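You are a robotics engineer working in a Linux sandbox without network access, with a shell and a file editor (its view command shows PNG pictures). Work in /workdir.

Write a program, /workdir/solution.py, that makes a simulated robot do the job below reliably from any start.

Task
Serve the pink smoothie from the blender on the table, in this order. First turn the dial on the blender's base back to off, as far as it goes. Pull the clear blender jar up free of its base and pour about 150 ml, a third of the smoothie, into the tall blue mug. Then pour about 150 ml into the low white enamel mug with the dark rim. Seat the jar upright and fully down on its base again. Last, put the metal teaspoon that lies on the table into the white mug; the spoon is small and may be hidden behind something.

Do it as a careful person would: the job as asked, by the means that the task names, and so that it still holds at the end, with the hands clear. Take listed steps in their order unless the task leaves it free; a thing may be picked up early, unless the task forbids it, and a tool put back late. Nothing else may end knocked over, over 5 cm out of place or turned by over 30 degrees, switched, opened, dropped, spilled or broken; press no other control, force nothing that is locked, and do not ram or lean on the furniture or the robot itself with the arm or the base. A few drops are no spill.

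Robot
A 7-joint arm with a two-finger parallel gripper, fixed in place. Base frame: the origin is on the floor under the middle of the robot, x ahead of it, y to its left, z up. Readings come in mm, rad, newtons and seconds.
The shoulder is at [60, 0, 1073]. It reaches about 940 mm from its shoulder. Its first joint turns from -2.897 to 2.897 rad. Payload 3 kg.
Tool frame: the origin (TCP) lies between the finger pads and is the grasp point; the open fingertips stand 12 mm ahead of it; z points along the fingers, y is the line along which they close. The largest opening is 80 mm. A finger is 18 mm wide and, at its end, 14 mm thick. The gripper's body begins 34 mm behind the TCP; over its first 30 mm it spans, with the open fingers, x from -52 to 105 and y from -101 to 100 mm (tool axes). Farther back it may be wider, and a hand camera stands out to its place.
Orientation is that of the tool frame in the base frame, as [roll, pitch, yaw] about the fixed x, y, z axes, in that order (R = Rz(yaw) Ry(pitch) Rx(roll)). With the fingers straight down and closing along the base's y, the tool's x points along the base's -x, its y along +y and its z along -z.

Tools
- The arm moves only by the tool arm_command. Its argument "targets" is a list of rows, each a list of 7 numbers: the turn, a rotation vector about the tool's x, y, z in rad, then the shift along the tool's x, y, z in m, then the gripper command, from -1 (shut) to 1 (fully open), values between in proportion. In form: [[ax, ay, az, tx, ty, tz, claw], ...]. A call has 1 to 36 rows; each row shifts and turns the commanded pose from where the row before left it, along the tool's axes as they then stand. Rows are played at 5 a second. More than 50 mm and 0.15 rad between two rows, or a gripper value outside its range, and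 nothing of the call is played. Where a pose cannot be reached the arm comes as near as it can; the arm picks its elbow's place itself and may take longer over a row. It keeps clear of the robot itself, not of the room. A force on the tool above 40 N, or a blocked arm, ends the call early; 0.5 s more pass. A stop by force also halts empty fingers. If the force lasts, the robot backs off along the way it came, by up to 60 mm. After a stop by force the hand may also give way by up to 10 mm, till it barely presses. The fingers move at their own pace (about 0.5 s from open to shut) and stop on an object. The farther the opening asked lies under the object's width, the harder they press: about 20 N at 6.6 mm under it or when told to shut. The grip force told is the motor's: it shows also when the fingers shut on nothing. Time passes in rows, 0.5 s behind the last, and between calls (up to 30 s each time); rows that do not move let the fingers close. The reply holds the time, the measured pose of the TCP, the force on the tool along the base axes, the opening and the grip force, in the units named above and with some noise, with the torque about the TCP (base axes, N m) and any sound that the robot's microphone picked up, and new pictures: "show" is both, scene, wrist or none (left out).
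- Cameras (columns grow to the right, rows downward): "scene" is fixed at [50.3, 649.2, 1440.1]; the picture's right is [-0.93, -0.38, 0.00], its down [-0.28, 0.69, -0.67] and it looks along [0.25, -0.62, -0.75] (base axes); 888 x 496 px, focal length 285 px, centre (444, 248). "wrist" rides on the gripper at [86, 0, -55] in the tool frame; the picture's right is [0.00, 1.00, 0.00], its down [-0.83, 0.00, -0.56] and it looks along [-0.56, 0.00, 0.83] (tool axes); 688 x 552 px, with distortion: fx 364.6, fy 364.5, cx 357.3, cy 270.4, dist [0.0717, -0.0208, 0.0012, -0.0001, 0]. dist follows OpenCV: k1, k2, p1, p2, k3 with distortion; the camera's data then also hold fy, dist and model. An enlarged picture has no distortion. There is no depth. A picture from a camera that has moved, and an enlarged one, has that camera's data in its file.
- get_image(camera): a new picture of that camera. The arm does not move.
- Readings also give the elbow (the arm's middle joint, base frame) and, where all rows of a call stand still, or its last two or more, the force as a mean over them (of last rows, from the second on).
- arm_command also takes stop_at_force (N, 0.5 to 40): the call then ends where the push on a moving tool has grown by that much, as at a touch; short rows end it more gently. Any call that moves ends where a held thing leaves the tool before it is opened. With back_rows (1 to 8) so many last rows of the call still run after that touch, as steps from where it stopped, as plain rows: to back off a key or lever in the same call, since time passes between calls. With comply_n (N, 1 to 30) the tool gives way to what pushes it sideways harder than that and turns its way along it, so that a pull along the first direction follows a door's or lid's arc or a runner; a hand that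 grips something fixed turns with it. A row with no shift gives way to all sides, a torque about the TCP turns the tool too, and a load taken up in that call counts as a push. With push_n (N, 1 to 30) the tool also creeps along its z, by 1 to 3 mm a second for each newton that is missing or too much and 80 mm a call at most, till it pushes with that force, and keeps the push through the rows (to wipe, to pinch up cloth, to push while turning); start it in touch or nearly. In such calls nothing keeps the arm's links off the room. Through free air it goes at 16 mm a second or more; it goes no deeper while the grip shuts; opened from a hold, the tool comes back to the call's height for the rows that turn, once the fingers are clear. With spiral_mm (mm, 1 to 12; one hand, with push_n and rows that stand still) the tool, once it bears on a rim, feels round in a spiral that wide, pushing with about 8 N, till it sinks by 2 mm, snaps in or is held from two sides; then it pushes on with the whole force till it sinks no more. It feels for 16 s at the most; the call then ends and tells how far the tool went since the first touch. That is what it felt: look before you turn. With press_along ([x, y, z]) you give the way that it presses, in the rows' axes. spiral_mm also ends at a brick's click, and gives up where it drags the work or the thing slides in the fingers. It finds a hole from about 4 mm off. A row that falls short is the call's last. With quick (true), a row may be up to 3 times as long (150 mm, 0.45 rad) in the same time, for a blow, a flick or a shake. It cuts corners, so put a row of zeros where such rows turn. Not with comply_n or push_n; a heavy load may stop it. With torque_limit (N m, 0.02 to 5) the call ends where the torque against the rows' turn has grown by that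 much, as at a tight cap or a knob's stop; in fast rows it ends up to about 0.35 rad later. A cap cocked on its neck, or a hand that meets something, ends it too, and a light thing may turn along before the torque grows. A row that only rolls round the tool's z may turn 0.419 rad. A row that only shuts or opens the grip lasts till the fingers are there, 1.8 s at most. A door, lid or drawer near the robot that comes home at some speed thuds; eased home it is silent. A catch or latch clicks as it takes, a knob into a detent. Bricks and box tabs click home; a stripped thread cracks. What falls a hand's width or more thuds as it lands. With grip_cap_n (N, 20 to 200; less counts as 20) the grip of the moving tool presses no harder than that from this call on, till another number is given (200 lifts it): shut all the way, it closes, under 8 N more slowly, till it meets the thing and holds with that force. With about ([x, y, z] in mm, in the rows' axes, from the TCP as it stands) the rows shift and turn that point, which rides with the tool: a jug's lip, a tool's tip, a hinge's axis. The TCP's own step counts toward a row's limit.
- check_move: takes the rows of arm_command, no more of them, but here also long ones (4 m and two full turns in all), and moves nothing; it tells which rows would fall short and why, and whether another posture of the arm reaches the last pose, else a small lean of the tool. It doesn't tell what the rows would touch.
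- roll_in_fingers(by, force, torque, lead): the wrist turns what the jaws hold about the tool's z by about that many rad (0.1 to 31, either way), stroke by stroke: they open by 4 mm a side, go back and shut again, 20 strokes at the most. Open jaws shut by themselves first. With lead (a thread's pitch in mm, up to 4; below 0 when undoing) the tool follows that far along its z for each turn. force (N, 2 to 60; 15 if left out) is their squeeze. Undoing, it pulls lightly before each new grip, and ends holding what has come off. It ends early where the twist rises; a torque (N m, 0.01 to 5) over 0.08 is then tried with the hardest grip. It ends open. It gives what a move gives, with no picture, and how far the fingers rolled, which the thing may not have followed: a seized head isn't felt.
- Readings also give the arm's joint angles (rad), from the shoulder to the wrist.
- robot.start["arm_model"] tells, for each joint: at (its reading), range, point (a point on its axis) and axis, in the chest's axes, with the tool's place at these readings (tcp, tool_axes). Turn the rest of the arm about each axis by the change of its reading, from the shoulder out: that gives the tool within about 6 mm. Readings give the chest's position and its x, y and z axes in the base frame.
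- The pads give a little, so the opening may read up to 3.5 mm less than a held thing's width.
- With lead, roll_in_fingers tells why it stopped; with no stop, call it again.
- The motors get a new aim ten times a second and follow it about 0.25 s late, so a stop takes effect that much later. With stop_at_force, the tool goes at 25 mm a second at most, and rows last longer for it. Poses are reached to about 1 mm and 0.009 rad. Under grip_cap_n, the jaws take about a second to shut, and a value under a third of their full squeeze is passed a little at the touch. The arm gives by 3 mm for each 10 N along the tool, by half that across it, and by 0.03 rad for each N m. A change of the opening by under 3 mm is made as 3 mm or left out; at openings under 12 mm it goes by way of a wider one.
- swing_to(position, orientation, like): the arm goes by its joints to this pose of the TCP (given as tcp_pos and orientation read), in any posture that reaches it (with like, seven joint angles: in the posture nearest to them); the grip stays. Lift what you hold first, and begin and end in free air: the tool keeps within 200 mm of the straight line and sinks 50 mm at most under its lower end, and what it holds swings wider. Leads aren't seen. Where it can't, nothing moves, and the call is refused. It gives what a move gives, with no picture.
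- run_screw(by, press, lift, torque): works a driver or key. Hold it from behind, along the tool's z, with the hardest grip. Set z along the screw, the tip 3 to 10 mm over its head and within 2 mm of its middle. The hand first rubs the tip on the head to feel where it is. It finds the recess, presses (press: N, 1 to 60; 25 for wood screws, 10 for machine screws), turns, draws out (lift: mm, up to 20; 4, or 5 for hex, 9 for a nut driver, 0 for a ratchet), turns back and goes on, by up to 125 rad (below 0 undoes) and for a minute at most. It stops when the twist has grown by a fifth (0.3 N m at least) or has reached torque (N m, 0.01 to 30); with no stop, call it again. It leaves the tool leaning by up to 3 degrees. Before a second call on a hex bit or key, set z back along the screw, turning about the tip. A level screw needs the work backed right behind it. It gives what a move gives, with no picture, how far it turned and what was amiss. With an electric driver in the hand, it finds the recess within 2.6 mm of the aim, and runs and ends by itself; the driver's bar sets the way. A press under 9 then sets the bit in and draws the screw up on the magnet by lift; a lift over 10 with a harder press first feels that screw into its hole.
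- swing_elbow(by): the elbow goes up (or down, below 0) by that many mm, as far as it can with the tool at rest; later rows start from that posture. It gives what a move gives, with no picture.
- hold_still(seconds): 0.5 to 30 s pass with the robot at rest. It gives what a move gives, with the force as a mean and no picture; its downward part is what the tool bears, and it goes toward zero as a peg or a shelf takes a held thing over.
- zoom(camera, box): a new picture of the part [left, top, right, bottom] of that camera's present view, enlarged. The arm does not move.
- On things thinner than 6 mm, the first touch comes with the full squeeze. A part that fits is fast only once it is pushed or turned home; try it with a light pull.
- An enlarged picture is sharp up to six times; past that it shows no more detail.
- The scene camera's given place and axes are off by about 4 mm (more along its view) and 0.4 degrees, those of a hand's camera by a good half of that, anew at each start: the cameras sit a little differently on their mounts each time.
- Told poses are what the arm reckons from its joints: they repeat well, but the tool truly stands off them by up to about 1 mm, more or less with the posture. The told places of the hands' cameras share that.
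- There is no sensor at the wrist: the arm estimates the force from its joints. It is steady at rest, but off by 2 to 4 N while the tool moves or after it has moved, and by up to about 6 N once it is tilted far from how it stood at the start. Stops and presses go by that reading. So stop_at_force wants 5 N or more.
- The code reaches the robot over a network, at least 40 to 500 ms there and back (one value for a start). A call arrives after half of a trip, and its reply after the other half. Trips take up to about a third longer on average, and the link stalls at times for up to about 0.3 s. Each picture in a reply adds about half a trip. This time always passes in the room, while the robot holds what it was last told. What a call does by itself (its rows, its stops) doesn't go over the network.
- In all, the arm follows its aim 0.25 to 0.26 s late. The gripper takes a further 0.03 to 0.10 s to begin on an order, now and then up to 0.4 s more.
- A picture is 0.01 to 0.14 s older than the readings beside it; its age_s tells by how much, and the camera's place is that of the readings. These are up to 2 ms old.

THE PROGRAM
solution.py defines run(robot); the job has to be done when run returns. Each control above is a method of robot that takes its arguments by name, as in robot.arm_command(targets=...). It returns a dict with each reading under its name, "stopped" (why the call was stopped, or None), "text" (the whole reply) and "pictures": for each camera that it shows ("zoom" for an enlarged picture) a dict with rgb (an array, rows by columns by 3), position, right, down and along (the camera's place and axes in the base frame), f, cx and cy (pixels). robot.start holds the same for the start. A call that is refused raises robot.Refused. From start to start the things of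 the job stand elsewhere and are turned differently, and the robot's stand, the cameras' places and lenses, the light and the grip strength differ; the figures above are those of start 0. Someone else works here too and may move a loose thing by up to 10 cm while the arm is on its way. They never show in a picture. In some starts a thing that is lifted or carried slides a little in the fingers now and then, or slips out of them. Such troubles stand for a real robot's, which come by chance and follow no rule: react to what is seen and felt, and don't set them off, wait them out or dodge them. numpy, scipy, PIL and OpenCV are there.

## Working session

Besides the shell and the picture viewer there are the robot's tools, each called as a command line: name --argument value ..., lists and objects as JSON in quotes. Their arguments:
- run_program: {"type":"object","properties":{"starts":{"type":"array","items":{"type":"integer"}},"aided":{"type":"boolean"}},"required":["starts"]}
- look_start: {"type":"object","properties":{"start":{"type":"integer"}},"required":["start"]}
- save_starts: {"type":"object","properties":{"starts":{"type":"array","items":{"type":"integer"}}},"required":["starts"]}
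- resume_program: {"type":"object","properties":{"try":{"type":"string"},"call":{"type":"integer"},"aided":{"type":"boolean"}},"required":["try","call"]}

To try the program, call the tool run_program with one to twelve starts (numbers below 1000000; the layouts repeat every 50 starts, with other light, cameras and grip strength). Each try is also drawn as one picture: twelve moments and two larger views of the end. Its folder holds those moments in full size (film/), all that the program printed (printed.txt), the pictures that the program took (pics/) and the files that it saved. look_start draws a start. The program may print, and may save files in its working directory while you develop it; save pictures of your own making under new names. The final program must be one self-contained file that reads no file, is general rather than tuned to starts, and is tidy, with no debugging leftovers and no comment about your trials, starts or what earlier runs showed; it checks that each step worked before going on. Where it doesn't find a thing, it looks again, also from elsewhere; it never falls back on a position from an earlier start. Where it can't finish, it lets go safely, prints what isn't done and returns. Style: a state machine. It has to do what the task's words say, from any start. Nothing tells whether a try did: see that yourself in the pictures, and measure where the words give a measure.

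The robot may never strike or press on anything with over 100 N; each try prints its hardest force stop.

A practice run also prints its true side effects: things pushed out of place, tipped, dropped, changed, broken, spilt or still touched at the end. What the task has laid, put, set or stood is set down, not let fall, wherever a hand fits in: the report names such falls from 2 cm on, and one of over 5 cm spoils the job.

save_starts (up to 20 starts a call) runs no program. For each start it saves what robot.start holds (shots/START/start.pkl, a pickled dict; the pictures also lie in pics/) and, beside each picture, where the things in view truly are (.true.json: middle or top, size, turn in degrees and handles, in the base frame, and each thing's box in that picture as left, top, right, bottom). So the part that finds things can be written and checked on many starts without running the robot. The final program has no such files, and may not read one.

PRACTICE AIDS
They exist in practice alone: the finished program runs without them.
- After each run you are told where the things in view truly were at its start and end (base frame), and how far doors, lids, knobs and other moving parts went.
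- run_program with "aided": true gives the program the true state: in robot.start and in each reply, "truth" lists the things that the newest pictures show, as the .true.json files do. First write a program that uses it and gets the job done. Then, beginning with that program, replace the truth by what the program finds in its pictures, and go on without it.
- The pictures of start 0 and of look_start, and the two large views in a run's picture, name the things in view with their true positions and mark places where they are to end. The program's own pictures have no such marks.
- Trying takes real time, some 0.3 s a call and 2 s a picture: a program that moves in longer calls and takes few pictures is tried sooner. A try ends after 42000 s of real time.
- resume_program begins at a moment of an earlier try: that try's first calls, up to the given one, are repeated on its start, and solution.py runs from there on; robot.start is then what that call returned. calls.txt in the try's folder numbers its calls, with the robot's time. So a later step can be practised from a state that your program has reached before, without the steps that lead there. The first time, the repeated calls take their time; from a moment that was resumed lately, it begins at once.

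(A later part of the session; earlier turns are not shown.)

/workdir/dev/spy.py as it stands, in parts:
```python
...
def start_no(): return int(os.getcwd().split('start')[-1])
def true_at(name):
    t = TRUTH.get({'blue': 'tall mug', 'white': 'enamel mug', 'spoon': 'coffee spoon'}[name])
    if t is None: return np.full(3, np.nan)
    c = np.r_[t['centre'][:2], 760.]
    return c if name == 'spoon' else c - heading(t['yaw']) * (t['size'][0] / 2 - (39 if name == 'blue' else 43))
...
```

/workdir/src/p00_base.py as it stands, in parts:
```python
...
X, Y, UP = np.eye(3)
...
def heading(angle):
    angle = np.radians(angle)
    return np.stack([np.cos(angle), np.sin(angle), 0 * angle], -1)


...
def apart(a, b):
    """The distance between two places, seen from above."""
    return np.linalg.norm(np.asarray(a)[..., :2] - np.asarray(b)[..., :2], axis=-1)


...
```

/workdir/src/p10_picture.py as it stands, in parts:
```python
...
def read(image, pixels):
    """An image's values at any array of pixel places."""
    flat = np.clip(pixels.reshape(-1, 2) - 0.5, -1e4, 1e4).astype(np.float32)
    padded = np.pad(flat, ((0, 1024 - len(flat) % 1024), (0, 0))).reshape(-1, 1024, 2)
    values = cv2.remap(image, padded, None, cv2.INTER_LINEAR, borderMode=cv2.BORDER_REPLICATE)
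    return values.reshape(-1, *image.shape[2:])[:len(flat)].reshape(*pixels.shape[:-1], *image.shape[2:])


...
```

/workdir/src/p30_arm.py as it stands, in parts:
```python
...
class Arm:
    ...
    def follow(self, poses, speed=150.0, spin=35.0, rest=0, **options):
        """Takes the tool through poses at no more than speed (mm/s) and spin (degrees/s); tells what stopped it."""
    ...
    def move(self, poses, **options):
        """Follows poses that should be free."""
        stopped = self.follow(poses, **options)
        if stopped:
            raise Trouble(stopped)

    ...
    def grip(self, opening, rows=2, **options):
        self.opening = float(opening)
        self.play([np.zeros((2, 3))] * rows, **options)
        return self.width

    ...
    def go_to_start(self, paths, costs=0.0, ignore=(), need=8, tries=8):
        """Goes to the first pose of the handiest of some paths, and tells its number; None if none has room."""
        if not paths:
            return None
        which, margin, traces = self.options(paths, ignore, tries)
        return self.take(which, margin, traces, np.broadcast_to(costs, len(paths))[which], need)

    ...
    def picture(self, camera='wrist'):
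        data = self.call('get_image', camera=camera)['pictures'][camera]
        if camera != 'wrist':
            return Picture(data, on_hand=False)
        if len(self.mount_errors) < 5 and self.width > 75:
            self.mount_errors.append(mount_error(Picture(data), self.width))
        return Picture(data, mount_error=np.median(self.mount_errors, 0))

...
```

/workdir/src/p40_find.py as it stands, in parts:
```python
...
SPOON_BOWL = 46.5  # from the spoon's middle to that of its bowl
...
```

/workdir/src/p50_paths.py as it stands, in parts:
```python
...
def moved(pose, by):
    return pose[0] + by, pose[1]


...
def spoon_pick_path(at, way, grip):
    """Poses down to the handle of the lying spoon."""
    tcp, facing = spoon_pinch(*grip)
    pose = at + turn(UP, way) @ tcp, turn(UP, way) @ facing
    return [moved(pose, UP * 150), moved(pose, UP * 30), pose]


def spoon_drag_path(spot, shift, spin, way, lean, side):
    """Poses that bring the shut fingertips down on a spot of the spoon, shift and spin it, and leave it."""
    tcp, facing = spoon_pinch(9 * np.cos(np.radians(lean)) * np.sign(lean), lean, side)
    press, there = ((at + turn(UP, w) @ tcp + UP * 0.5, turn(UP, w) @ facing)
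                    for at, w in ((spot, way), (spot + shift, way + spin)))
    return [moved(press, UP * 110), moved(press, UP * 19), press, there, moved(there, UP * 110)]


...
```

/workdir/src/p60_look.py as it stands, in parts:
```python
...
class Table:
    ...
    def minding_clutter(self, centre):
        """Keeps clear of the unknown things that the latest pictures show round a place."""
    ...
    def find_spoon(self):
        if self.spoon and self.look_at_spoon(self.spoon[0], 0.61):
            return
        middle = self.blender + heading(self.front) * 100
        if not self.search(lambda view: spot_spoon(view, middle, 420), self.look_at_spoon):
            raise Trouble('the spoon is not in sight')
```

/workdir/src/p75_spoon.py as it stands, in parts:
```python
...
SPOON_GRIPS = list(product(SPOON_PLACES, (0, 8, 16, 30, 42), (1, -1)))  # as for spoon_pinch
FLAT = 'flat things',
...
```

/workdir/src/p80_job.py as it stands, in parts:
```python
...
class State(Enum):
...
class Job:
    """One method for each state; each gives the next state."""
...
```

```bash
cd /workdir; cat dev/mk.sh dev/py.sh dev/spy.py dev/nojar.py dev/rec.py dev/ed.py dev/h27.py dev/show.py; ls runs
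```

```text
#!/bin/bash
# mk.sh [extra files] -> solution.py
cd /workdir; cat src/p*.py "$@" > solution.py; python3 -m pyflakes solution.py 2>/dev/null; python3 -c "import ast;ast.parse(open('solution.py').read())"
#!/bin/bash
cd /workdir/dev; PYTHONPATH=$PYTHONPATH:/workdir/dev exec python3 "$@"


# ===== development only =====
import os, sys, time, pickle, traceback
np.set_printoptions(suppress=True, precision=1, linewidth=200)
TRUTH = {}; NOW = {'state': '', 'n': 0, 'job': None}; REC = []
def start_no(): return int(os.getcwd().split('start')[-1])
def true_at(name):
    t = TRUTH.get({'blue': 'tall mug', 'white': 'enamel mug', 'spoon': 'coffee spoon'}[name])
    if t is None: return np.full(3, np.nan)
    c = np.r_[t['centre'][:2], 760.]
    return c if name == 'spoon' else c - heading(t['yaw']) * (t['size'][0] / 2 - (39 if name == 'blue' else 43))
class Spy:
    def __init__(s, robot):
        s._r = robot; s.start = robot.start; s.Refused = robot.Refused; s._t0 = time.time(); s._p = time.process_time()
        for x in robot.start.get('truth') or []: TRUTH[x['name']] = x
    def __getattr__(s, name):
        def call(**k):
            t = time.time(); cpu = time.process_time() - s._p
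            if t - s._t0 > LIMIT: raise TimeoutError('real time guard')
            NOW['n'] += 1
            try: r = getattr(s._r, name)(**k)
            except s.Refused as e:
                print('  #%d REFUSED' % NOW['n'], name, str(e)[:160]); s._p = time.process_time(); raise
            for x in r.get('truth') or []: TRUTH[x['name']] = x
            o = '  #%d %s t%.1f real%.0f cpu%.1f' % (NOW['n'], name, r.get('clock', -1), time.time() - s._t0, cpu)
            if name == 'swing_to': o += ' qerr %.2f' % np.abs(np.array(r['joint angles']) - k['like']).max()
            if name in ('arm_command', 'hold_still'):
                o += ' rows%d p%s F%s w%.1f' % (len(k.get('targets', [])), np.array(r['tcp_pos']), np.array(r['wrist_force']), r['grip_width'])
                o += ''.join(' | ' + l[:110] for l in r['text'].split('\n') if any(w in l for w in ('sound', 'heard', 'short', 'click')))
            if r.get('stopped'): o += ' STOP ' + r['stopped'][:90]
            for cam, p in (r.get('pictures') or {}).items():
                q = dict(p); q['rgb'] = cv2.imencode('.jpg', np.asarray(p['rgb'])[..., ::-1], [1, 96, cv2.IMWRITE_JPEG_SAMPLING_FACTOR, cv2.IMWRITE_JPEG_SAMPLING_FACTOR_444])[1]
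                f = sys._getframe(); who = []
                while f and len(who) < 6: who.append(f.f_code.co_name); f = f.f_back
                job = NOW['job']
                with open('rec.pkl', 'ab') as fh:
                    pickle.dump(dict(n=NOW['n'], state=NOW['state'], who=who[2:], pic=q, truth={t['name']: t for t in r.get('truth') or []},
                                     mount=np.median(job.arm.mount_errors, 0), pose=job.arm.pose, blender=job.table.blender,
                                     mugs={m.name: (m.at, m.handle, m.served) for m in job.table.mugs}, hold=job.jar.hold), fh)
                o += ' ' + '<'.join(who[3:6])
            print(o); s._p = time.process_time()
            return r
        return call
def trace(cls, name, after):
    f = getattr(cls, name)
    def g(self, *a, **k):
        r = f(self, *a, **k)
        try:
            o = after(self, r, *a)
            if not isinstance(o, str): print('   >', name, o)
        except Exception as e: print('   > trace error', name, repr(e))
        return r
    setattr(cls, name, g)
def true_B():
    j = TRUTH['blender jar']; return np.r_[j['centre'][:2], 760] + heading(j['yaw']) * 14.2
def jar_truth():
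    j = TRUTH.get('blender jar', {}); return {k: j.get(k) for k in ('centre', 'yaw', 'tilt', 'handles')}
trace(Table, 'look_at_blender', lambda t, r, *a: (r, a[0], t.blender, t.smoothie, t.knobs, t.jar_way, TRUTH and t.blender is not None and t.blender - true_B()))
trace(Table, 'look_at_mug', lambda t, r, m, near: (r, m.name, near, m.at, m.handle, m.at is not None and m.at - true_at(m.name)))
trace(Table, 'read_dial', lambda t, r: (t.dial_angle, t.dial[0], TRUTH.get('blender dial', {}).get('now')))
trace(Table, 'parking_places', lambda t, r, m, *a: [(g - m.at, l) for g, l in r])
trace(Table, 'look_at_spoon', lambda t, r, near: (r, near, t.spoon, t.spoon and t.spoon[0] - true_at('spoon')))
trace(Jar, 'look', lambda j, r, *a: (j.stands, jar_truth()))
trace(Jar, 'check_hold', lambda j, r: (r, j.hold, j.stance, jar_truth()))
trace(Jar, 'pour_room', lambda j, r, m, *a: (m.name, r.max(), r[0].round() if len(r) == 1 else ''))
def _state(name):
    f = getattr(Job, name)
    def g(self):
        NOW['state'] = name; NOW['job'] = self; print('==', name.upper(), self.arm.state['clock'])
        return f(self)
    setattr(Job, name, g)
LIMIT = 9000
_run = run
def run(robot):
    sys.stdout = open('log.txt', 'w', buffering=1)
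    for st in State:
        if st is not State.END: _state(st.name.lower())
    try: _run(Spy(robot))
    except Exception: traceback.print_exc(file=sys.stdout)
trace(Table, 'spot_mug', lambda t, r, p, m, near, reach, *a: [(round(apart(at, near)), round(q, 2)) for at, q in r] if reach < 20 else '')
trace(Table, 'measure_serving', lambda t, r, m: (m.name, 'reckoned %.0f' % m.served, 'measured', r and round(r), 'left %.0f' % t.smoothie))
trace(Spoon, 'go_over', lambda s, r, place: (place, r and r[3][0] - r[2][0], s.table.spoon, r and np.degrees(np.arccos(-r[2][1][2, 2]))))
trace(Spoon, 'pick', lambda s, r: (r, s.grip, s.arm.width))
trace(Arm, 'touch', lambda a, r, *x: round(r, 1))
trace(Jar, 'tip', lambda j, r, m, *a: (m.name, a, j.stance, m.served))
Job.grip_jar = lambda self: State.PICK_SPOON
LIMIT = 2400
metal_in_smoothie = lambda *a: 100 * (TRUTH["coffee spoon"]["centre"][2] > 800)
glimpse_mug = lambda *a: 1
import pickle,cv2,numpy as np,glob
from sheet import sheet
def recs(s,run='016'): return pickle.load(open(f'/workdir/keep/{run}_{s}.pkl','rb'))
def nums(run): return sorted(int(f.split('_')[-1][:-4]) for f in glob.glob(f'/workdir/keep/{run}_*.pkl'))
def lab(p,t):
    im=p['rgb'][:,:,::-1].copy(); cv2.putText(im,t,(5,30),0,1,(0,255,255),2); return im
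def lib():
    g={}; exec(''.join(open(f).read() for f in sorted(glob.glob('/workdir/src/p*.py'))),g); return g
def rr(run,s):
    out=[]
    with open(glob.glob(f'/workdir/runs/{run:03d}_start{s}/rec.pkl')[0],'rb') as f:
        while True:
            try: r=pickle.load(f)
            except EOFError: break
            r['pic']['rgb']=cv2.imdecode(r['pic']['rgb'],1)[...,::-1].copy(); out.append(r)
    return out
def rs(run): return sorted(int(f.split('start')[-1]) for f in glob.glob(f'/workdir/runs/{run:03d}_start*'))
def sub(f,a,b):
    f='/workdir/src/'+f; s=open(f).read(); assert s.count(a)==1,(f,a,s.count(a)); open(f,'w').write(s.replace(a,b))
def cut(f,a,b,new):
    f='/workdir/src/'+f; s=open(f).read(); i=s.index(a); j=s.index(b,i) if b else len(s); open(f,'w').write(s[:i]+new+s[j:])
from fake import *
D=pickle.load(open('/workdir/tmp/lev.pkl','rb')); rows=[]
def level(pics,foot):
    levels=np.arange(20,120,0.1); tot=0
    for p in pics:
        pink=pinkness(p.blurred(0.5*p.scale(foot+UP*60)))
        ways=heading(bearing(foot-p.eye)+np.r_[np.linspace(-70,-18,10),np.linspace(18,70,10)])
        pts=foot+UP*levels[:,None,None]+ways*bore(levels)[:,None,None]
        tot=tot+(np.sqrt(np.maximum(p.sample(pts-UP*0.8,pink)-p.sample(pts+UP*0.8,pink),0))*p.shows(pts)).mean(1)
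    return levels[tot.argmax()],tot.max()
for d in D:
    P=lambda r:Picture(r['pic'],mount_error=r['mount']); L=[P(r) for r in d['R'] if r['who'][1]=='look'][:2]
    T=true_places(load(d['s']%50)[1]); base=d['B']+UP*SEAT; rng=np.random.default_rng(0)
    poses=lambda v:jar_on_base(base+UP*v[:,-1:],v[:,:-1])
    v,q=fit_jar([JarSight(p,base+UP*140) for p in L],poses,(T['yaw']-30,0,0,0,0,-0.6),(6,.3,.3,3,3,1),rng)
    foot=base+[v[3],v[4],0]
    vols=[smoothie_volume(0,level(ps,f)[0]) for f in (foot,foot+UP*v[5]) for ps in (L[:1],L[1:])]
    im=d['meas']['blue']+kept_at(d['tips'][0]), d['meas']['blue']+d['meas']['white']+kept_at(d['tips'][1])
    rows.append([d['vol'],*vols,v[5],*im]); print(d['run'],d['s'],np.array(rows[-1]),(foot-T['B'])[:2],flush=True)
R=np.array(rows); np.set_printoptions(precision=2); print(R.mean(0),R.std(0)); print(np.corrcoef(R.T)); np.save('/workdir/tmp/lev.npy',R)
# show.py run cols scale start:n,n,n ...
from rec import *
import sys
run,cols,sc=int(sys.argv[1]),int(sys.argv[2]),float(sys.argv[3]); ims=[]
for a in sys.argv[4:]:
    s,ns=a.split(':'); R=rr(run,s)
    for n in ns.split(','):
        ims+=[lab(r['pic'],f"{s}#{r['n']}") for r in R if (n.isdigit() and r['n']==int(n)) or n in r['who']]
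sheet(ims,'../tmp/a.jpg',cols,sc)
003_start0
004_start0
005_start0
006_start0
007_start0
008_start0
009_start0
010_start0
011_start0
012_start0
012_start100
012_start50
013_start0
013_start100
013_start50
014_start0
014_start100
014_start50
015_start0
015_start100
015_start150
015_start200
015_start250
015_start50
016_start0
016_start100
016_start150
016_start200
016_start250
016_start300
016_start350
016_start50
017_start1
017_start11
017_start12
017_start13
017_start19
017_start2
017_start22
017_start29
017_start3
017_start4
017_start5
017_start7
018_start0
018_start1
018_start5
019_start0
019_start1
019_start5
019_start9
020_start1
020_start11
020_start12
020_start13
020_start19
020_start2
020_start200
020_start22
020_start3
020_start4
020_start5
020_start7
021_start3
021_start4
021_start53
021_start54
022_start0
022_start13
022_start15
022_start16
022_start20
022_start23
022_start25
022_start27
022_start28
022_start32
022_start34
022_start9
023_start15
024_start1010
024_start1061
024_start501
024_start552
024_start603
024_start654
024_start705
024_start756
024_start807
024_start858
025_start562
025_start615
025_start661
025_start756
025_start807
025_start858
025_start913
025_start964
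026_start200
026_start562
027_start1511
027_start1561
027_start1611
027_start1661
027_start1711
027_start1761
027_start1811
027_start1861
028_start2006
028_start2008
028_start2010
028_start2014
028_start2017
028_start2018
028_start2021
028_start2024
028_start2026
028_start2029
028_start2030
028_start2031
029_start2029
029_start2030
029_start3003
029_start3004
029_start3007
029_start3013
029_start3014
029_start3015
029_start3022
029_start3033
029_start3034
029_start3035
030_start3001
030_start3003
030_start3004
030_start3007
030_start3011
030_start3012
030_start3015
030_start3022
030_start3026
030_start3031
030_start3034
030_start3035
031_start3003
031_start3007
031_start3015
031_start4005
031_start4008
031_start4016
031_start4018
031_start4020
031_start4021
031_start4026
031_start4027
031_start4033
032_start4005
033_start4005
034_start105
034_start5
034_start55
034_start8
```

```bash
cd /workdir
python3 - <<'E'
s=open('dev/spy.py').read()
s=s.replace("hold=job.jar.hold), fh)","hold=job.jar.hold, spoon=job.table.spoon, width=job.arm.width, tag=NOW.get('tag')), fh)")
s=s.replace("lambda t, r, near: (r, near, t.spoon,","lambda t, r, near, *a: (r, near, t.spoon,")
open('dev/spy.py','w').write(s)
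E
cat > dev/glance.py <<'E'
LIMIT = 1500
Job.read_dial = lambda self: State.PICK_SPOON
def _glance(self):
    t, arm, sp = self.table, self.arm, self.spoon
    t.find_spoon(); rng = np.random.default_rng(start_no())
    for k in range(12):
        at, way = t.spoon
        if k % 2:
            hands = SPOON_GRIPS; paths = [spoon_pick_path(at, way, g) for g in hands]; place = None
        else:
            place = [SPOON_BOWL, SPOON_BOWL, 0, SPOON_BOWL, -25, -58][k // 2]
            hands = [(way + skew, lean, side) for skew in range(0, 360, 30) for lean in (0, 12, 25, 35, 45) for side in (1, -1)
                     if place == SPOON_BOWL or lean == 0 or abs(skew % 180 - 90) > 20]
            paths = [spoon_drag_path(at + heading(way) * place, 0 * UP, 0, *h)[:3] for h in hands]
        with sp.minding_clutter():
            choice = arm.go_to_start(paths, rng.uniform(0, 12, len(paths)), FLAT, 8, 4)
        if choice is None: continue
        high, near, _ = paths[choice]
        arm.grip(30 if k % 2 else 0)
        try:
            for up in (25, 0):
                arm.move([moved(near, UP * up)], stop_at_force=12)
                NOW['tag'] = ('pick' if k % 2 else 'drag', up, place, hands[choice]); arm.picture(); NOW['tag'] = None
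        except Trouble as e: print('trouble', e)
        arm.follow([high], speed=100)
        if apart(true_at('spoon'), at) > 10 or k % 4 == 3: t.find_spoon()
    return State.END
Job.pick_spoon = _glance
E
dev/mk.sh dev/spy.py dev/glance.py
```

```text
(no output)
```

run_program --starts '[5005,5009,5013,5015,5016,5020,5023,5025,5027,5028,5032,5002]' --aided true

```text
start 5005: the program ran to its end; ended at 238 s after 125 calls; force stops 0; side effects: none; picture: runs/035_start5005/film.png
truly, at the start (base frame, mm): blender dial middle [502.0, 463.0, 821.0], turned to 60.0 degrees (shut 0.0, open 60.0); blender jar middle [476.0, 548.0, 1006.0], turned 8.0 degrees; tall mug middle [284.0, 317.0, 823.0], turned 4.0 degrees; enamel mug middle [264.0, 678.0, 800.0], turned -72.0 degrees; coffee spoon middle [264.0, 528.0, 767.0], turned -48.0 degrees
truly, at the end (base frame, mm): blender dial middle [502.0, 463.0, 821.0], turned to 60.0 degrees (shut 0.0, open 60.0); blender jar middle [476.0, 548.0, 1006.0], turned 8.0 degrees; tall mug middle [284.0, 317.0, 823.0], turned 4.0 degrees; enamel mug middle [353.0, 682.0, 800.0], turned -72.0 degrees; coffee spoon middle [264.0, 528.0, 767.0], turned -48.0 degrees; cordless blender middle [490.0, 550.0, 838.0], turned 8.0 degrees; blender lid middle [485.0, 760.0, 777.0], turned 0.0 degrees
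truly, parts that move: blender dial turns from 0 (shut) to 60 (open) degrees: 60 at the start, 60 to 60 on the way, 60 at the end

start 5009: the program ran to its end; ended at 146 s after 69 calls; force stops 0; side effects: none; picture: runs/035_start5009/film.png
truly, at the start (base frame, mm): blender dial middle [502.0, 363.0, 821.0], turned to 60.0 degrees (shut 0.0, open 60.0); blender jar middle [476.0, 448.0, 1006.0], turned 8.0 degrees; tall mug middle [405.0, 263.0, 823.0], turned -155.0 degrees; enamel mug middle [296.0, 584.0, 800.0], turned -71.0 degrees; coffee spoon middle [272.0, 471.0, 767.0], turned 174.0 degrees; cordless blender middle [490.0, 450.0, 838.0], turned 8.0 degrees; lid middle [765.0, 465.0, 988.0], turned 50.0 degrees
truly, at the end (base frame, mm): blender dial middle [502.0, 363.0, 821.0], turned to 60.0 degrees (shut 0.0, open 60.0); blender jar middle [476.0, 448.0, 1006.0], turned 8.0 degrees; tall mug middle [405.0, 263.0, 823.0], turned -155.0 degrees; enamel mug middle [296.0, 584.0, 800.0], turned -71.0 degrees; coffee spoon middle [272.0, 471.0, 767.0], turned 174.0 degrees; cordless blender middle [490.0, 450.0, 838.0], turned 8.0 degrees; blender lid middle [485.0, 660.0, 777.0], turned 0.0 degrees; napkin ring middle [639.0, 375.0, 777.0], turned 0.0 degrees; clear bag middle [665.0, 375.0, 808.0]; napkin ring middle [691.0, 375.0, 777.0], turned 0.0 degrees; gallon jug middle [680.0, 677.0, 891.0], turned 20.0 degrees; white cap middle [685.0, 665.0, 1029.0], turned 20.0 degrees; clear wrap middle [336.0, 50.0, 763.0], its own corners [[254.0, -50.0, 760.0], [387.0, -68.0, 761.0], [419.0, 149.0, 760.0], [284.0, 168.0, 762.0]], 97% lying open; vinegar bottle middle [765.0, 465.0, 876.0], turned 50.0 degrees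; lid middle [765.0, 465.0, 988.0], turned 50.0 degrees
truly, parts that move: blender dial turns from 0 (shut) to 60 (open) degrees: 60 at the start, 60 to 60 on the way, 60 at the end

start 5013: the program ran to its end; ended at 270 s after 137 calls; force stops 0; side effects: none; picture: runs/035_start5013/film.png
truly, at the start (base frame, mm): blender dial middle [413.0, -452.0, 821.0], turned to 60.0 degrees (shut 0.0, open 60.0); blender jar middle [498.0, -426.0, 1006.0], turned -82.0 degrees; tall mug middle [301.0, -433.0, 823.0], turned 87.0 degrees; enamel mug middle [783.0, -232.0, 800.0], turned 3.0 degrees; coffee spoon middle [468.0, -214.0, 767.0], turned 113.0 degrees; casserole lid middle [15.0, -485.0, 919.0], turned -90.0 degrees; glass casserole middle [15.0, -485.0, 828.0], turned -90.0 degrees; ribbed baking dish middle [-5.0, -490.0, 799.0], turned -88.0 degrees; clear wrap middle [100.0, -286.0, 763.0], its own corners [[0.0, -204.0, 760.0], [-18.0, -337.0, 761.0], [199.0, -369.0, 760.0], [218.0, -234.0, 762.0]], 97% lying open
truly, at the end (base frame, mm): blender dial middle [413.0, -452.0, 821.0], turned to 60.0 degrees (shut 0.0, open 60.0); blender jar middle [498.0, -426.0, 1006.0], turned -82.0 degrees; tall mug middle [301.0, -433.0, 823.0], turned 87.0 degrees; enamel mug middle [783.0, -232.0, 800.0], turned 3.0 degrees; coffee spoon middle [407.0, -262.0, 767.0], turned 101.0 degrees; cordless blender middle [500.0, -440.0, 838.0], turned -82.0 degrees; blender lid middle [710.0, -435.0, 777.0], turned -90.0 degrees; clear wrap middle [100.0, -286.0, 763.0], its own corners [[0.0, -204.0, 760.0], [-18.0, -337.0, 761.0], [199.0, -369.0, 760.0], [218.0, -234.0, 762.0]], 97% lying open; napkin ring middle [425.0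, -589.0, 777.0], turned -90.0 degrees; clear bag middle [425.0, -615.0, 808.0]
truly, parts that move: blender dial turns from 0 (shut) to 60 (open) degrees: 60 at the start, 60 to 60 on the way, 60 at the end

start 5015: the program ran to its end; ended at 239 s after 119 calls; force stops 0; side effects: none; picture: runs/035_start5015/film.png
truly, at the start (base frame, mm): blender dial middle [502.0, 363.0, 821.0], turned to 60.0 degrees (shut 0.0, open 60.0); blender jar middle [476.0, 448.0, 1006.0], turned 8.0 degrees; tall mug middle [285.0, 261.0, 823.0], turned 5.0 degrees; enamel mug middle [346.0, 662.0, 800.0], turned 90.0 degrees; coffee spoon middle [384.0, 256.0, 767.0], turned -98.0 degrees
truly, at the end (base frame, mm): blender dial middle [502.0, 363.0, 821.0], turned to 60.0 degrees (shut 0.0, open 60.0); blender jar middle [476.0, 448.0, 1006.0], turned 8.0 degrees; tall mug middle [285.0, 261.0, 823.0], turned 5.0 degrees; enamel mug middle [346.0, 662.0, 800.0], turned 90.0 degrees; coffee spoon middle [384.0, 256.0, 767.0], turned -98.0 degrees; casserole lid middle [535.0, -35.0, 919.0], turned 0.0 degrees; clear wrap middle [336.0, 50.0, 763.0], its own corners [[254.0, -50.0, 760.0], [387.0, -68.0, 761.0], [419.0, 149.0, 760.0], [284.0, 168.0, 762.0]], 97% lying open; cordless blender middle [490.0, 450.0, 838.0], turned 8.0 degrees; glass casserole middle [535.0, -35.0, 828.0], turned 0.0 degrees; clear bag middle [665.0, 375.0, 808.0]; napkin ring middle [639.0, 375.0, 777.0], turned 0.0 degrees; ribbed baking dish middle [540.0, -55.0, 799.0], turned 2.0 degrees; clear food tub middle [753.0, 272.0, 820.0], turned 0.0 degrees; napkin ring middle [691.0, 375.0, 777.0], turned 0.0 degrees; small pot lid middle [785.0, 125.0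, 893.0], turned 0.0 degrees; steel pot middle [785.0, 125.0, 817.0], turned 0.0 degrees
truly, parts that move: blender dial turns from 0 (shut) to 60 (open) degrees: 60 at the start, 60 to 60 on the way, 60 at the end

start 5016: the program ran to its end; ended at 143 s after 59 calls; force stops 0; side effects: none; picture: runs/035_start5016/film.png
truly, at the start (base frame, mm): blender dial middle [363.0, -502.0, 821.0], turned to 60.0 degrees (shut 0.0, open 60.0); blender jar middle [448.0, -476.0, 1006.0], turned -82.0 degrees; tall mug middle [281.0, -469.0, 823.0], turned -67.0 degrees; enamel mug middle [665.0, -309.0, 800.0], turned -113.0 degrees; coffee spoon middle [374.0, -311.0, 767.0], turned -164.0 degrees; casserole lid middle [-35.0, -535.0, 919.0], turned -90.0 degrees; cordless blender middle [450.0, -490.0, 838.0], turned -82.0 degrees
truly, at the end (base frame, mm): blender dial middle [363.0, -502.0, 821.0], turned to 60.0 degrees (shut 0.0, open 60.0); blender jar middle [448.0, -476.0, 1006.0], turned -82.0 degrees; tall mug middle [281.0, -469.0, 823.0], turned -67.0 degrees; enamel mug middle [665.0, -309.0, 800.0], turned -113.0 degrees; coffee spoon middle [434.0, -355.0, 767.0], turned 180.0 degrees; cordless blender middle [450.0, -490.0, 838.0], turned -82.0 degrees; blender lid middle [660.0, -485.0, 777.0], turned -90.0 degrees; clear wrap middle [50.0, -336.0, 763.0], its own corners [[-50.0, -254.0, 760.0], [-68.0, -387.0, 761.0], [149.0, -419.0, 760.0], [168.0, -284.0, 762.0]], 97% lying open; vinegar bottle middle [465.0, -765.0, 876.0], turned -40.0 degrees; gallon jug middle [677.0, -680.0, 891.0], turned -70.0 degrees
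truly, parts that move: blender dial turns from 0 (shut) to 60 (open) degrees: 60 at the start, 60 to 60 on the way, 60 at the end

start 5020: the program ran to its end; ended at 165 s after 76 calls; force stops 0; side effects: none; picture: runs/035_start5020/film.png
truly, at the start (base frame, mm): blender dial middle [502.0, 413.0, 821.0], turned to 60.0 degrees (shut 0.0, open 60.0); blender jar middle [476.0, 498.0, 1006.0], turned 8.0 degrees; tall mug middle [286.0, 337.0, 823.0], turned -76.0 degrees; enamel mug middle [286.0, 817.0, 800.0], turned -133.0 degrees; coffee spoon middle [319.0, 540.0, 767.0], turned 83.0 degrees; casserole lid middle [535.0, 15.0, 919.0], turned 0.0 degrees; glass casserole middle [535.0, 15.0, 828.0], turned 0.0 degrees; ribbed baking dish middle [540.0, -5.0, 799.0], turned 2.0 degrees; small pot lid middle [785.0, 175.0, 893.0], turned 0.0 degrees; clear wrap middle [336.0, 100.0, 763.0], its own corners [[254.0, 0.0, 760.0], [387.0, -18.0, 761.0], [419.0, 199.0, 760.0], [284.0, 218.0, 762.0]], 97% lying open; slotted wooden block middle [732.0, -30.0, 852.0], turned -1.0 degrees
truly, at the end (base frame, mm): blender dial middle [502.0, 413.0, 821.0], turned to 60.0 degrees (shut 0.0, open 60.0); blender jar middle [476.0, 498.0, 1006.0], turned 8.0 degrees; tall mug middle [286.0, 337.0, 823.0], turned -76.0 degrees; enamel mug middle [286.0, 817.0, 800.0], turned -133.0 degrees; coffee spoon middle [320.0, 625.0, 767.0], turned 84.0 degrees; cordless blender middle [490.0, 500.0, 838.0], turned 8.0 degrees; blender lid middle [485.0, 710.0, 777.0], turned 0.0 degrees; napkin ring middle [639.0, 425.0, 777.0], turned 0.0 degrees; clear bag middle [665.0, 425.0, 808.0]; gallon jug middle [680.0, 727.0, 891.0], turned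 20.0 degrees; napkin ring middle [691.0, 425.0, 777.0], turned 0.0 degrees; white cap middle [685.0, 715.0, 1029.0], turned 20.0 degrees
truly, parts that move: blender dial turns from 0 (shut) to 60 (open) degrees: 60 at the start, 60 to 60 on the way, 60 at the end

start 5023: the program ran to its end; ended at 82 s after 32 calls; force stops 0; side effects: none; picture: runs/035_start5023/film.png
truly, at the start (base frame, mm): blender dial middle [502.0, 463.0, 821.0], turned to 60.0 degrees (shut 0.0, open 60.0); blender jar middle [476.0, 548.0, 1006.0], turned 8.0 degrees; tall mug middle [335.0, 384.0, 823.0], turned -173.0 degrees; enamel mug middle [253.0, 660.0, 800.0], turned 95.0 degrees; blender seat top [490.0, 550.0, 895.0], turned 8.0 degrees; coffee spoon middle [340.0, 533.0, 767.0], turned -82.0 degrees; cordless blender middle [490.0, 550.0, 838.0], turned 8.0 degrees
truly, at the end (base frame, mm): blender dial middle [502.0, 463.0, 821.0], turned to 60.0 degrees (shut 0.0, open 60.0); blender jar middle [476.0, 548.0, 1006.0], turned 8.0 degrees; tall mug middle [335.0, 384.0, 823.0], turned -173.0 degrees; enamel mug middle [253.0, 660.0, 800.0], turned 95.0 degrees; blender seat top [490.0, 550.0, 895.0], turned 8.0 degrees; coffee spoon middle [340.0, 533.0, 767.0], turned -82.0 degrees; cordless blender middle [490.0, 550.0, 838.0], turned 8.0 degrees; blender lid middle [485.0, 760.0, 777.0], turned 0.0 degrees; napkin ring middle [639.0, 475.0, 777.0], turned 0.0 degrees; clear bag middle [665.0, 475.0, 808.0]; napkin ring middle [691.0, 475.0, 777.0], turned 0.0 degrees; clear wrap middle [336.0, 150.0, 763.0], its own corners [[254.0, 50.0, 760.0], [387.0, 32.0, 761.0], [419.0, 249.0, 760.0], [284.0, 268.0, 762.0]], 97% lying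 open; gallon jug middle [680.0, 777.0, 891.0], turned 20.0 degrees; vinegar bottle middle [765.0, 565.0, 876.0], turned 50.0 degrees; lid middle [765.0, 565.0, 988.0], turned 50.0 degrees; white cap middle [685.0, 765.0, 1029.0], turned 20.0 degrees
truly, parts that move: blender dial turns from 0 (shut) to 60 (open) degrees: 60 at the start, 60 to 60 on the way, 60 at the end

start 5025: the program ran to its end; ended at 181 s after 66 calls; force stops 0; side effects: none; picture: runs/035_start5025/film.png
truly, at the start (base frame, mm): blender dial middle [502.0, 363.0, 821.0], turned to 60.0 degrees (shut 0.0, open 60.0); blender jar middle [476.0, 448.0, 1006.0], turned 8.0 degrees; tall mug middle [382.0, 242.0, 823.0], turned -6.0 degrees; enamel mug middle [289.0, 544.0, 800.0], turned -8.0 degrees; blender seat top [490.0, 450.0, 895.0], turned 8.0 degrees; coffee spoon middle [271.0, 323.0, 767.0], turned -179.0 degrees; casserole lid middle [535.0, -35.0, 919.0], turned 0.0 degrees
truly, at the end (base frame, mm): blender dial middle [502.0, 363.0, 821.0], turned to 60.0 degrees (shut 0.0, open 60.0); blender jar middle [476.0, 448.0, 1006.0], turned 8.0 degrees; tall mug middle [382.0, 242.0, 823.0], turned -6.0 degrees; enamel mug middle [289.0, 544.0, 800.0], turned -8.0 degrees; blender seat top [490.0, 450.0, 895.0], turned 8.0 degrees; coffee spoon middle [271.0, 323.0, 767.0], turned -179.0 degrees; cordless blender middle [490.0, 450.0, 838.0], turned 8.0 degrees; clear wrap middle [336.0, 50.0, 763.0], its own corners [[254.0, -50.0, 760.0], [387.0, -68.0, 761.0], [419.0, 149.0, 760.0], [284.0, 168.0, 762.0]], 97% lying open; napkin ring middle [639.0, 375.0, 777.0], turned 0.0 degrees; clear bag middle [665.0, 375.0, 808.0]; napkin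 ring middle [691.0, 375.0, 777.0], turned 0.0 degrees; blender lid middle [485.0, 660.0, 777.0], turned 0.0 degrees; casserole lid middle [535.0, -35.0, 919.0], turned 0.0 degrees; glass casserole middle [535.0, -35.0, 828.0], turned 0.0 degrees; clear food tub middle [753.0, 272.0, 820.0], turned 0.0 degrees; ribbed baking dish middle [540.0, -55.0, 799.0], turned 2.0 degrees
truly, parts that move: blender dial turns from 0 (shut) to 60 (open) degrees: 60 at the start, 60 to 60 on the way, 60 at the end

start 5027: the program ran to its end; ended at 270 s after 128 calls; force stops 0; side effects: none; picture: runs/035_start5027/film.png
truly, at the start (base frame, mm): blender dial middle [502.0, 363.0, 821.0], turned to 60.0 degrees (shut 0.0, open 60.0); blender jar middle [476.0, 448.0, 1006.0], turned 8.0 degrees; tall mug middle [276.0, 269.0, 823.0], turned 164.0 degrees; enamel mug middle [322.0, 649.0, 800.0], turned -156.0 degrees; coffee spoon middle [277.0, 425.0, 767.0], turned -111.0 degrees; cordless blender middle [490.0, 450.0, 838.0], turned 8.0 degrees
truly, at the end (base frame, mm): blender dial middle [502.0, 363.0, 821.0], turned to 60.0 degrees (shut 0.0, open 60.0); blender jar middle [476.0, 448.0, 1006.0], turned 8.0 degrees; tall mug middle [276.0, 269.0, 823.0], turned 164.0 degrees; enamel mug middle [322.0, 649.0, 800.0], turned -156.0 degrees; coffee spoon middle [277.0, 425.0, 767.0], turned -111.0 degrees; cordless blender middle [490.0, 450.0, 838.0], turned 8.0 degrees; blender lid middle [485.0, 660.0, 777.0], turned 0.0 degrees
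truly, parts that move: blender dial turns from 0 (shut) to 60 (open) degrees: 60 at the start, 60 to 60 on the way, 60 at the end

start 5028: the program ran to its end; ended at 150 s after 63 calls; force stops 0; side effects: none; picture: runs/035_start5028/film.png
truly, at the start (base frame, mm): blender dial middle [502.0, 363.0, 821.0], turned to 60.0 degrees (shut 0.0, open 60.0); blender jar middle [476.0, 448.0, 1006.0], turned 8.0 degrees; tall mug middle [371.0, 271.0, 823.0], turned -98.0 degrees; enamel mug middle [296.0, 664.0, 800.0], turned -59.0 degrees; coffee spoon middle [318.0, 422.0, 767.0], turned 106.0 degrees
truly, at the end (base frame, mm): blender dial middle [502.0, 363.0, 821.0], turned to 60.0 degrees (shut 0.0, open 60.0); blender jar middle [476.0, 448.0, 1006.0], turned 8.0 degrees; tall mug middle [371.0, 271.0, 823.0], turned -98.0 degrees; coffee spoon middle [318.0, 422.0, 767.0], turned 106.0 degrees; cordless blender middle [490.0, 450.0, 838.0], turned 8.0 degrees; blender lid middle [485.0, 660.0, 777.0], turned 0.0 degrees; napkin ring middle [639.0, 375.0, 777.0], turned 0.0 degrees; clear bag middle [665.0, 375.0, 808.0]; clear wrap middle [336.0, 50.0, 763.0], its own corners [[254.0, -50.0, 760.0], [387.0, -68.0, 761.0], [419.0, 149.0, 760.0], [284.0, 168.0, 762.0]], 97% lying open; napkin ring middle [691.0, 375.0, 777.0], turned 0.0 degrees; vinegar bottle middle [765.0, 465.0, 876.0], turned 50.0 degrees
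truly, parts that move: blender dial turns from 0 (shut) to 60 (open) degrees: 60 at the start, 60 to 60 on the way, 60 at the end

start 5032: the program ran to its end; ended at 172 s after 71 calls; force stops 0; side effects: none; picture: runs/035_start5032/film.png
truly, at the start (base frame, mm): blender dial middle [502.0, 363.0, 821.0], turned to 60.0 degrees (shut 0.0, open 60.0); blender jar middle [476.0, 448.0, 1006.0], turned 8.0 degrees; tall mug middle [475.0, 244.0, 823.0], turned -82.0 degrees; enamel mug middle [315.0, 518.0, 800.0], turned -179.0 degrees; coffee spoon middle [304.0, 392.0, 767.0], turned -51.0 degrees; casserole lid middle [535.0, -35.0, 919.0], turned 0.0 degrees; glass casserole middle [535.0, -35.0, 828.0], turned 0.0 degrees; ribbed baking dish middle [540.0, -55.0, 799.0], turned 2.0 degrees; clear wrap middle [336.0, 50.0, 763.0], its own corners [[254.0, -50.0, 760.0], [387.0, -68.0, 761.0], [419.0, 149.0, 760.0], [284.0, 168.0, 762.0]], 97% lying open
truly, at the end (base frame, mm): blender dial middle [502.0, 363.0, 821.0], turned to 60.0 degrees (shut 0.0, open 60.0); blender jar middle [476.0, 448.0, 1006.0], turned 8.0 degrees; tall mug middle [475.0, 244.0, 823.0], turned -82.0 degrees; enamel mug middle [315.0, 518.0, 800.0], turned -179.0 degrees; coffee spoon middle [304.0, 392.0, 767.0], turned -51.0 degrees; cordless blender middle [490.0, 450.0, 838.0], turned 8.0 degrees; blender lid middle [485.0, 660.0, 777.0], turned 0.0 degrees; napkin ring middle [639.0, 375.0, 777.0], turned 0.0 degrees; clear bag middle [665.0, 375.0, 808.0]; clear wrap middle [336.0, 50.0, 763.0], its own corners [[254.0, -50.0, 760.0], [387.0, -68.0, 761.0], [419.0, 149.0, 760.0], [284.0, 168.0, 762.0]], 97% lying open; napkin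 ring middle [691.0, 375.0, 777.0], turned 0.0 degrees
truly, parts that move: blender dial turns from 0 (shut) to 60 (open) degrees: 60 at the start, 60 to 60 on the way, 60 at the end

start 5002: the program ran to its end; ended at 217 s after 108 calls; force stops 0; side effects: none; picture: runs/035_start5002/film.png
truly, at the start (base frame, mm): blender dial middle [502.0, 363.0, 821.0], turned to 60.0 degrees (shut 0.0, open 60.0); blender jar middle [476.0, 448.0, 1006.0], turned 8.0 degrees; tall mug middle [327.0, 256.0, 823.0], turned 66.0 degrees; enamel mug middle [336.0, 726.0, 800.0], turned 105.0 degrees; coffee spoon middle [324.0, 448.0, 767.0], turned 48.0 degrees; casserole lid middle [535.0, -35.0, 919.0], turned 0.0 degrees; glass casserole middle [535.0, -35.0, 828.0], turned 0.0 degrees
truly, at the end (base frame, mm): blender dial middle [502.0, 363.0, 821.0], turned to 60.0 degrees (shut 0.0, open 60.0); blender jar middle [476.0, 448.0, 1006.0], turned 8.0 degrees; tall mug middle [327.0, 256.0, 823.0], turned 66.0 degrees; enamel mug middle [336.0, 726.0, 800.0], turned 105.0 degrees; coffee spoon middle [324.0, 448.0, 767.0], turned 48.0 degrees; cordless blender middle [490.0, 450.0, 838.0], turned 8.0 degrees; blender lid middle [485.0, 660.0, 777.0], turned 0.0 degrees; white cap middle [685.0, 665.0, 1029.0], turned 20.0 degrees; napkin ring middle [639.0, 375.0, 777.0], turned 0.0 degrees
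truly, parts that move: blender dial turns from 0 (shut) to 60 (open) degrees: 60 at the start, 60 to 60 on the way, 60 at the end
```

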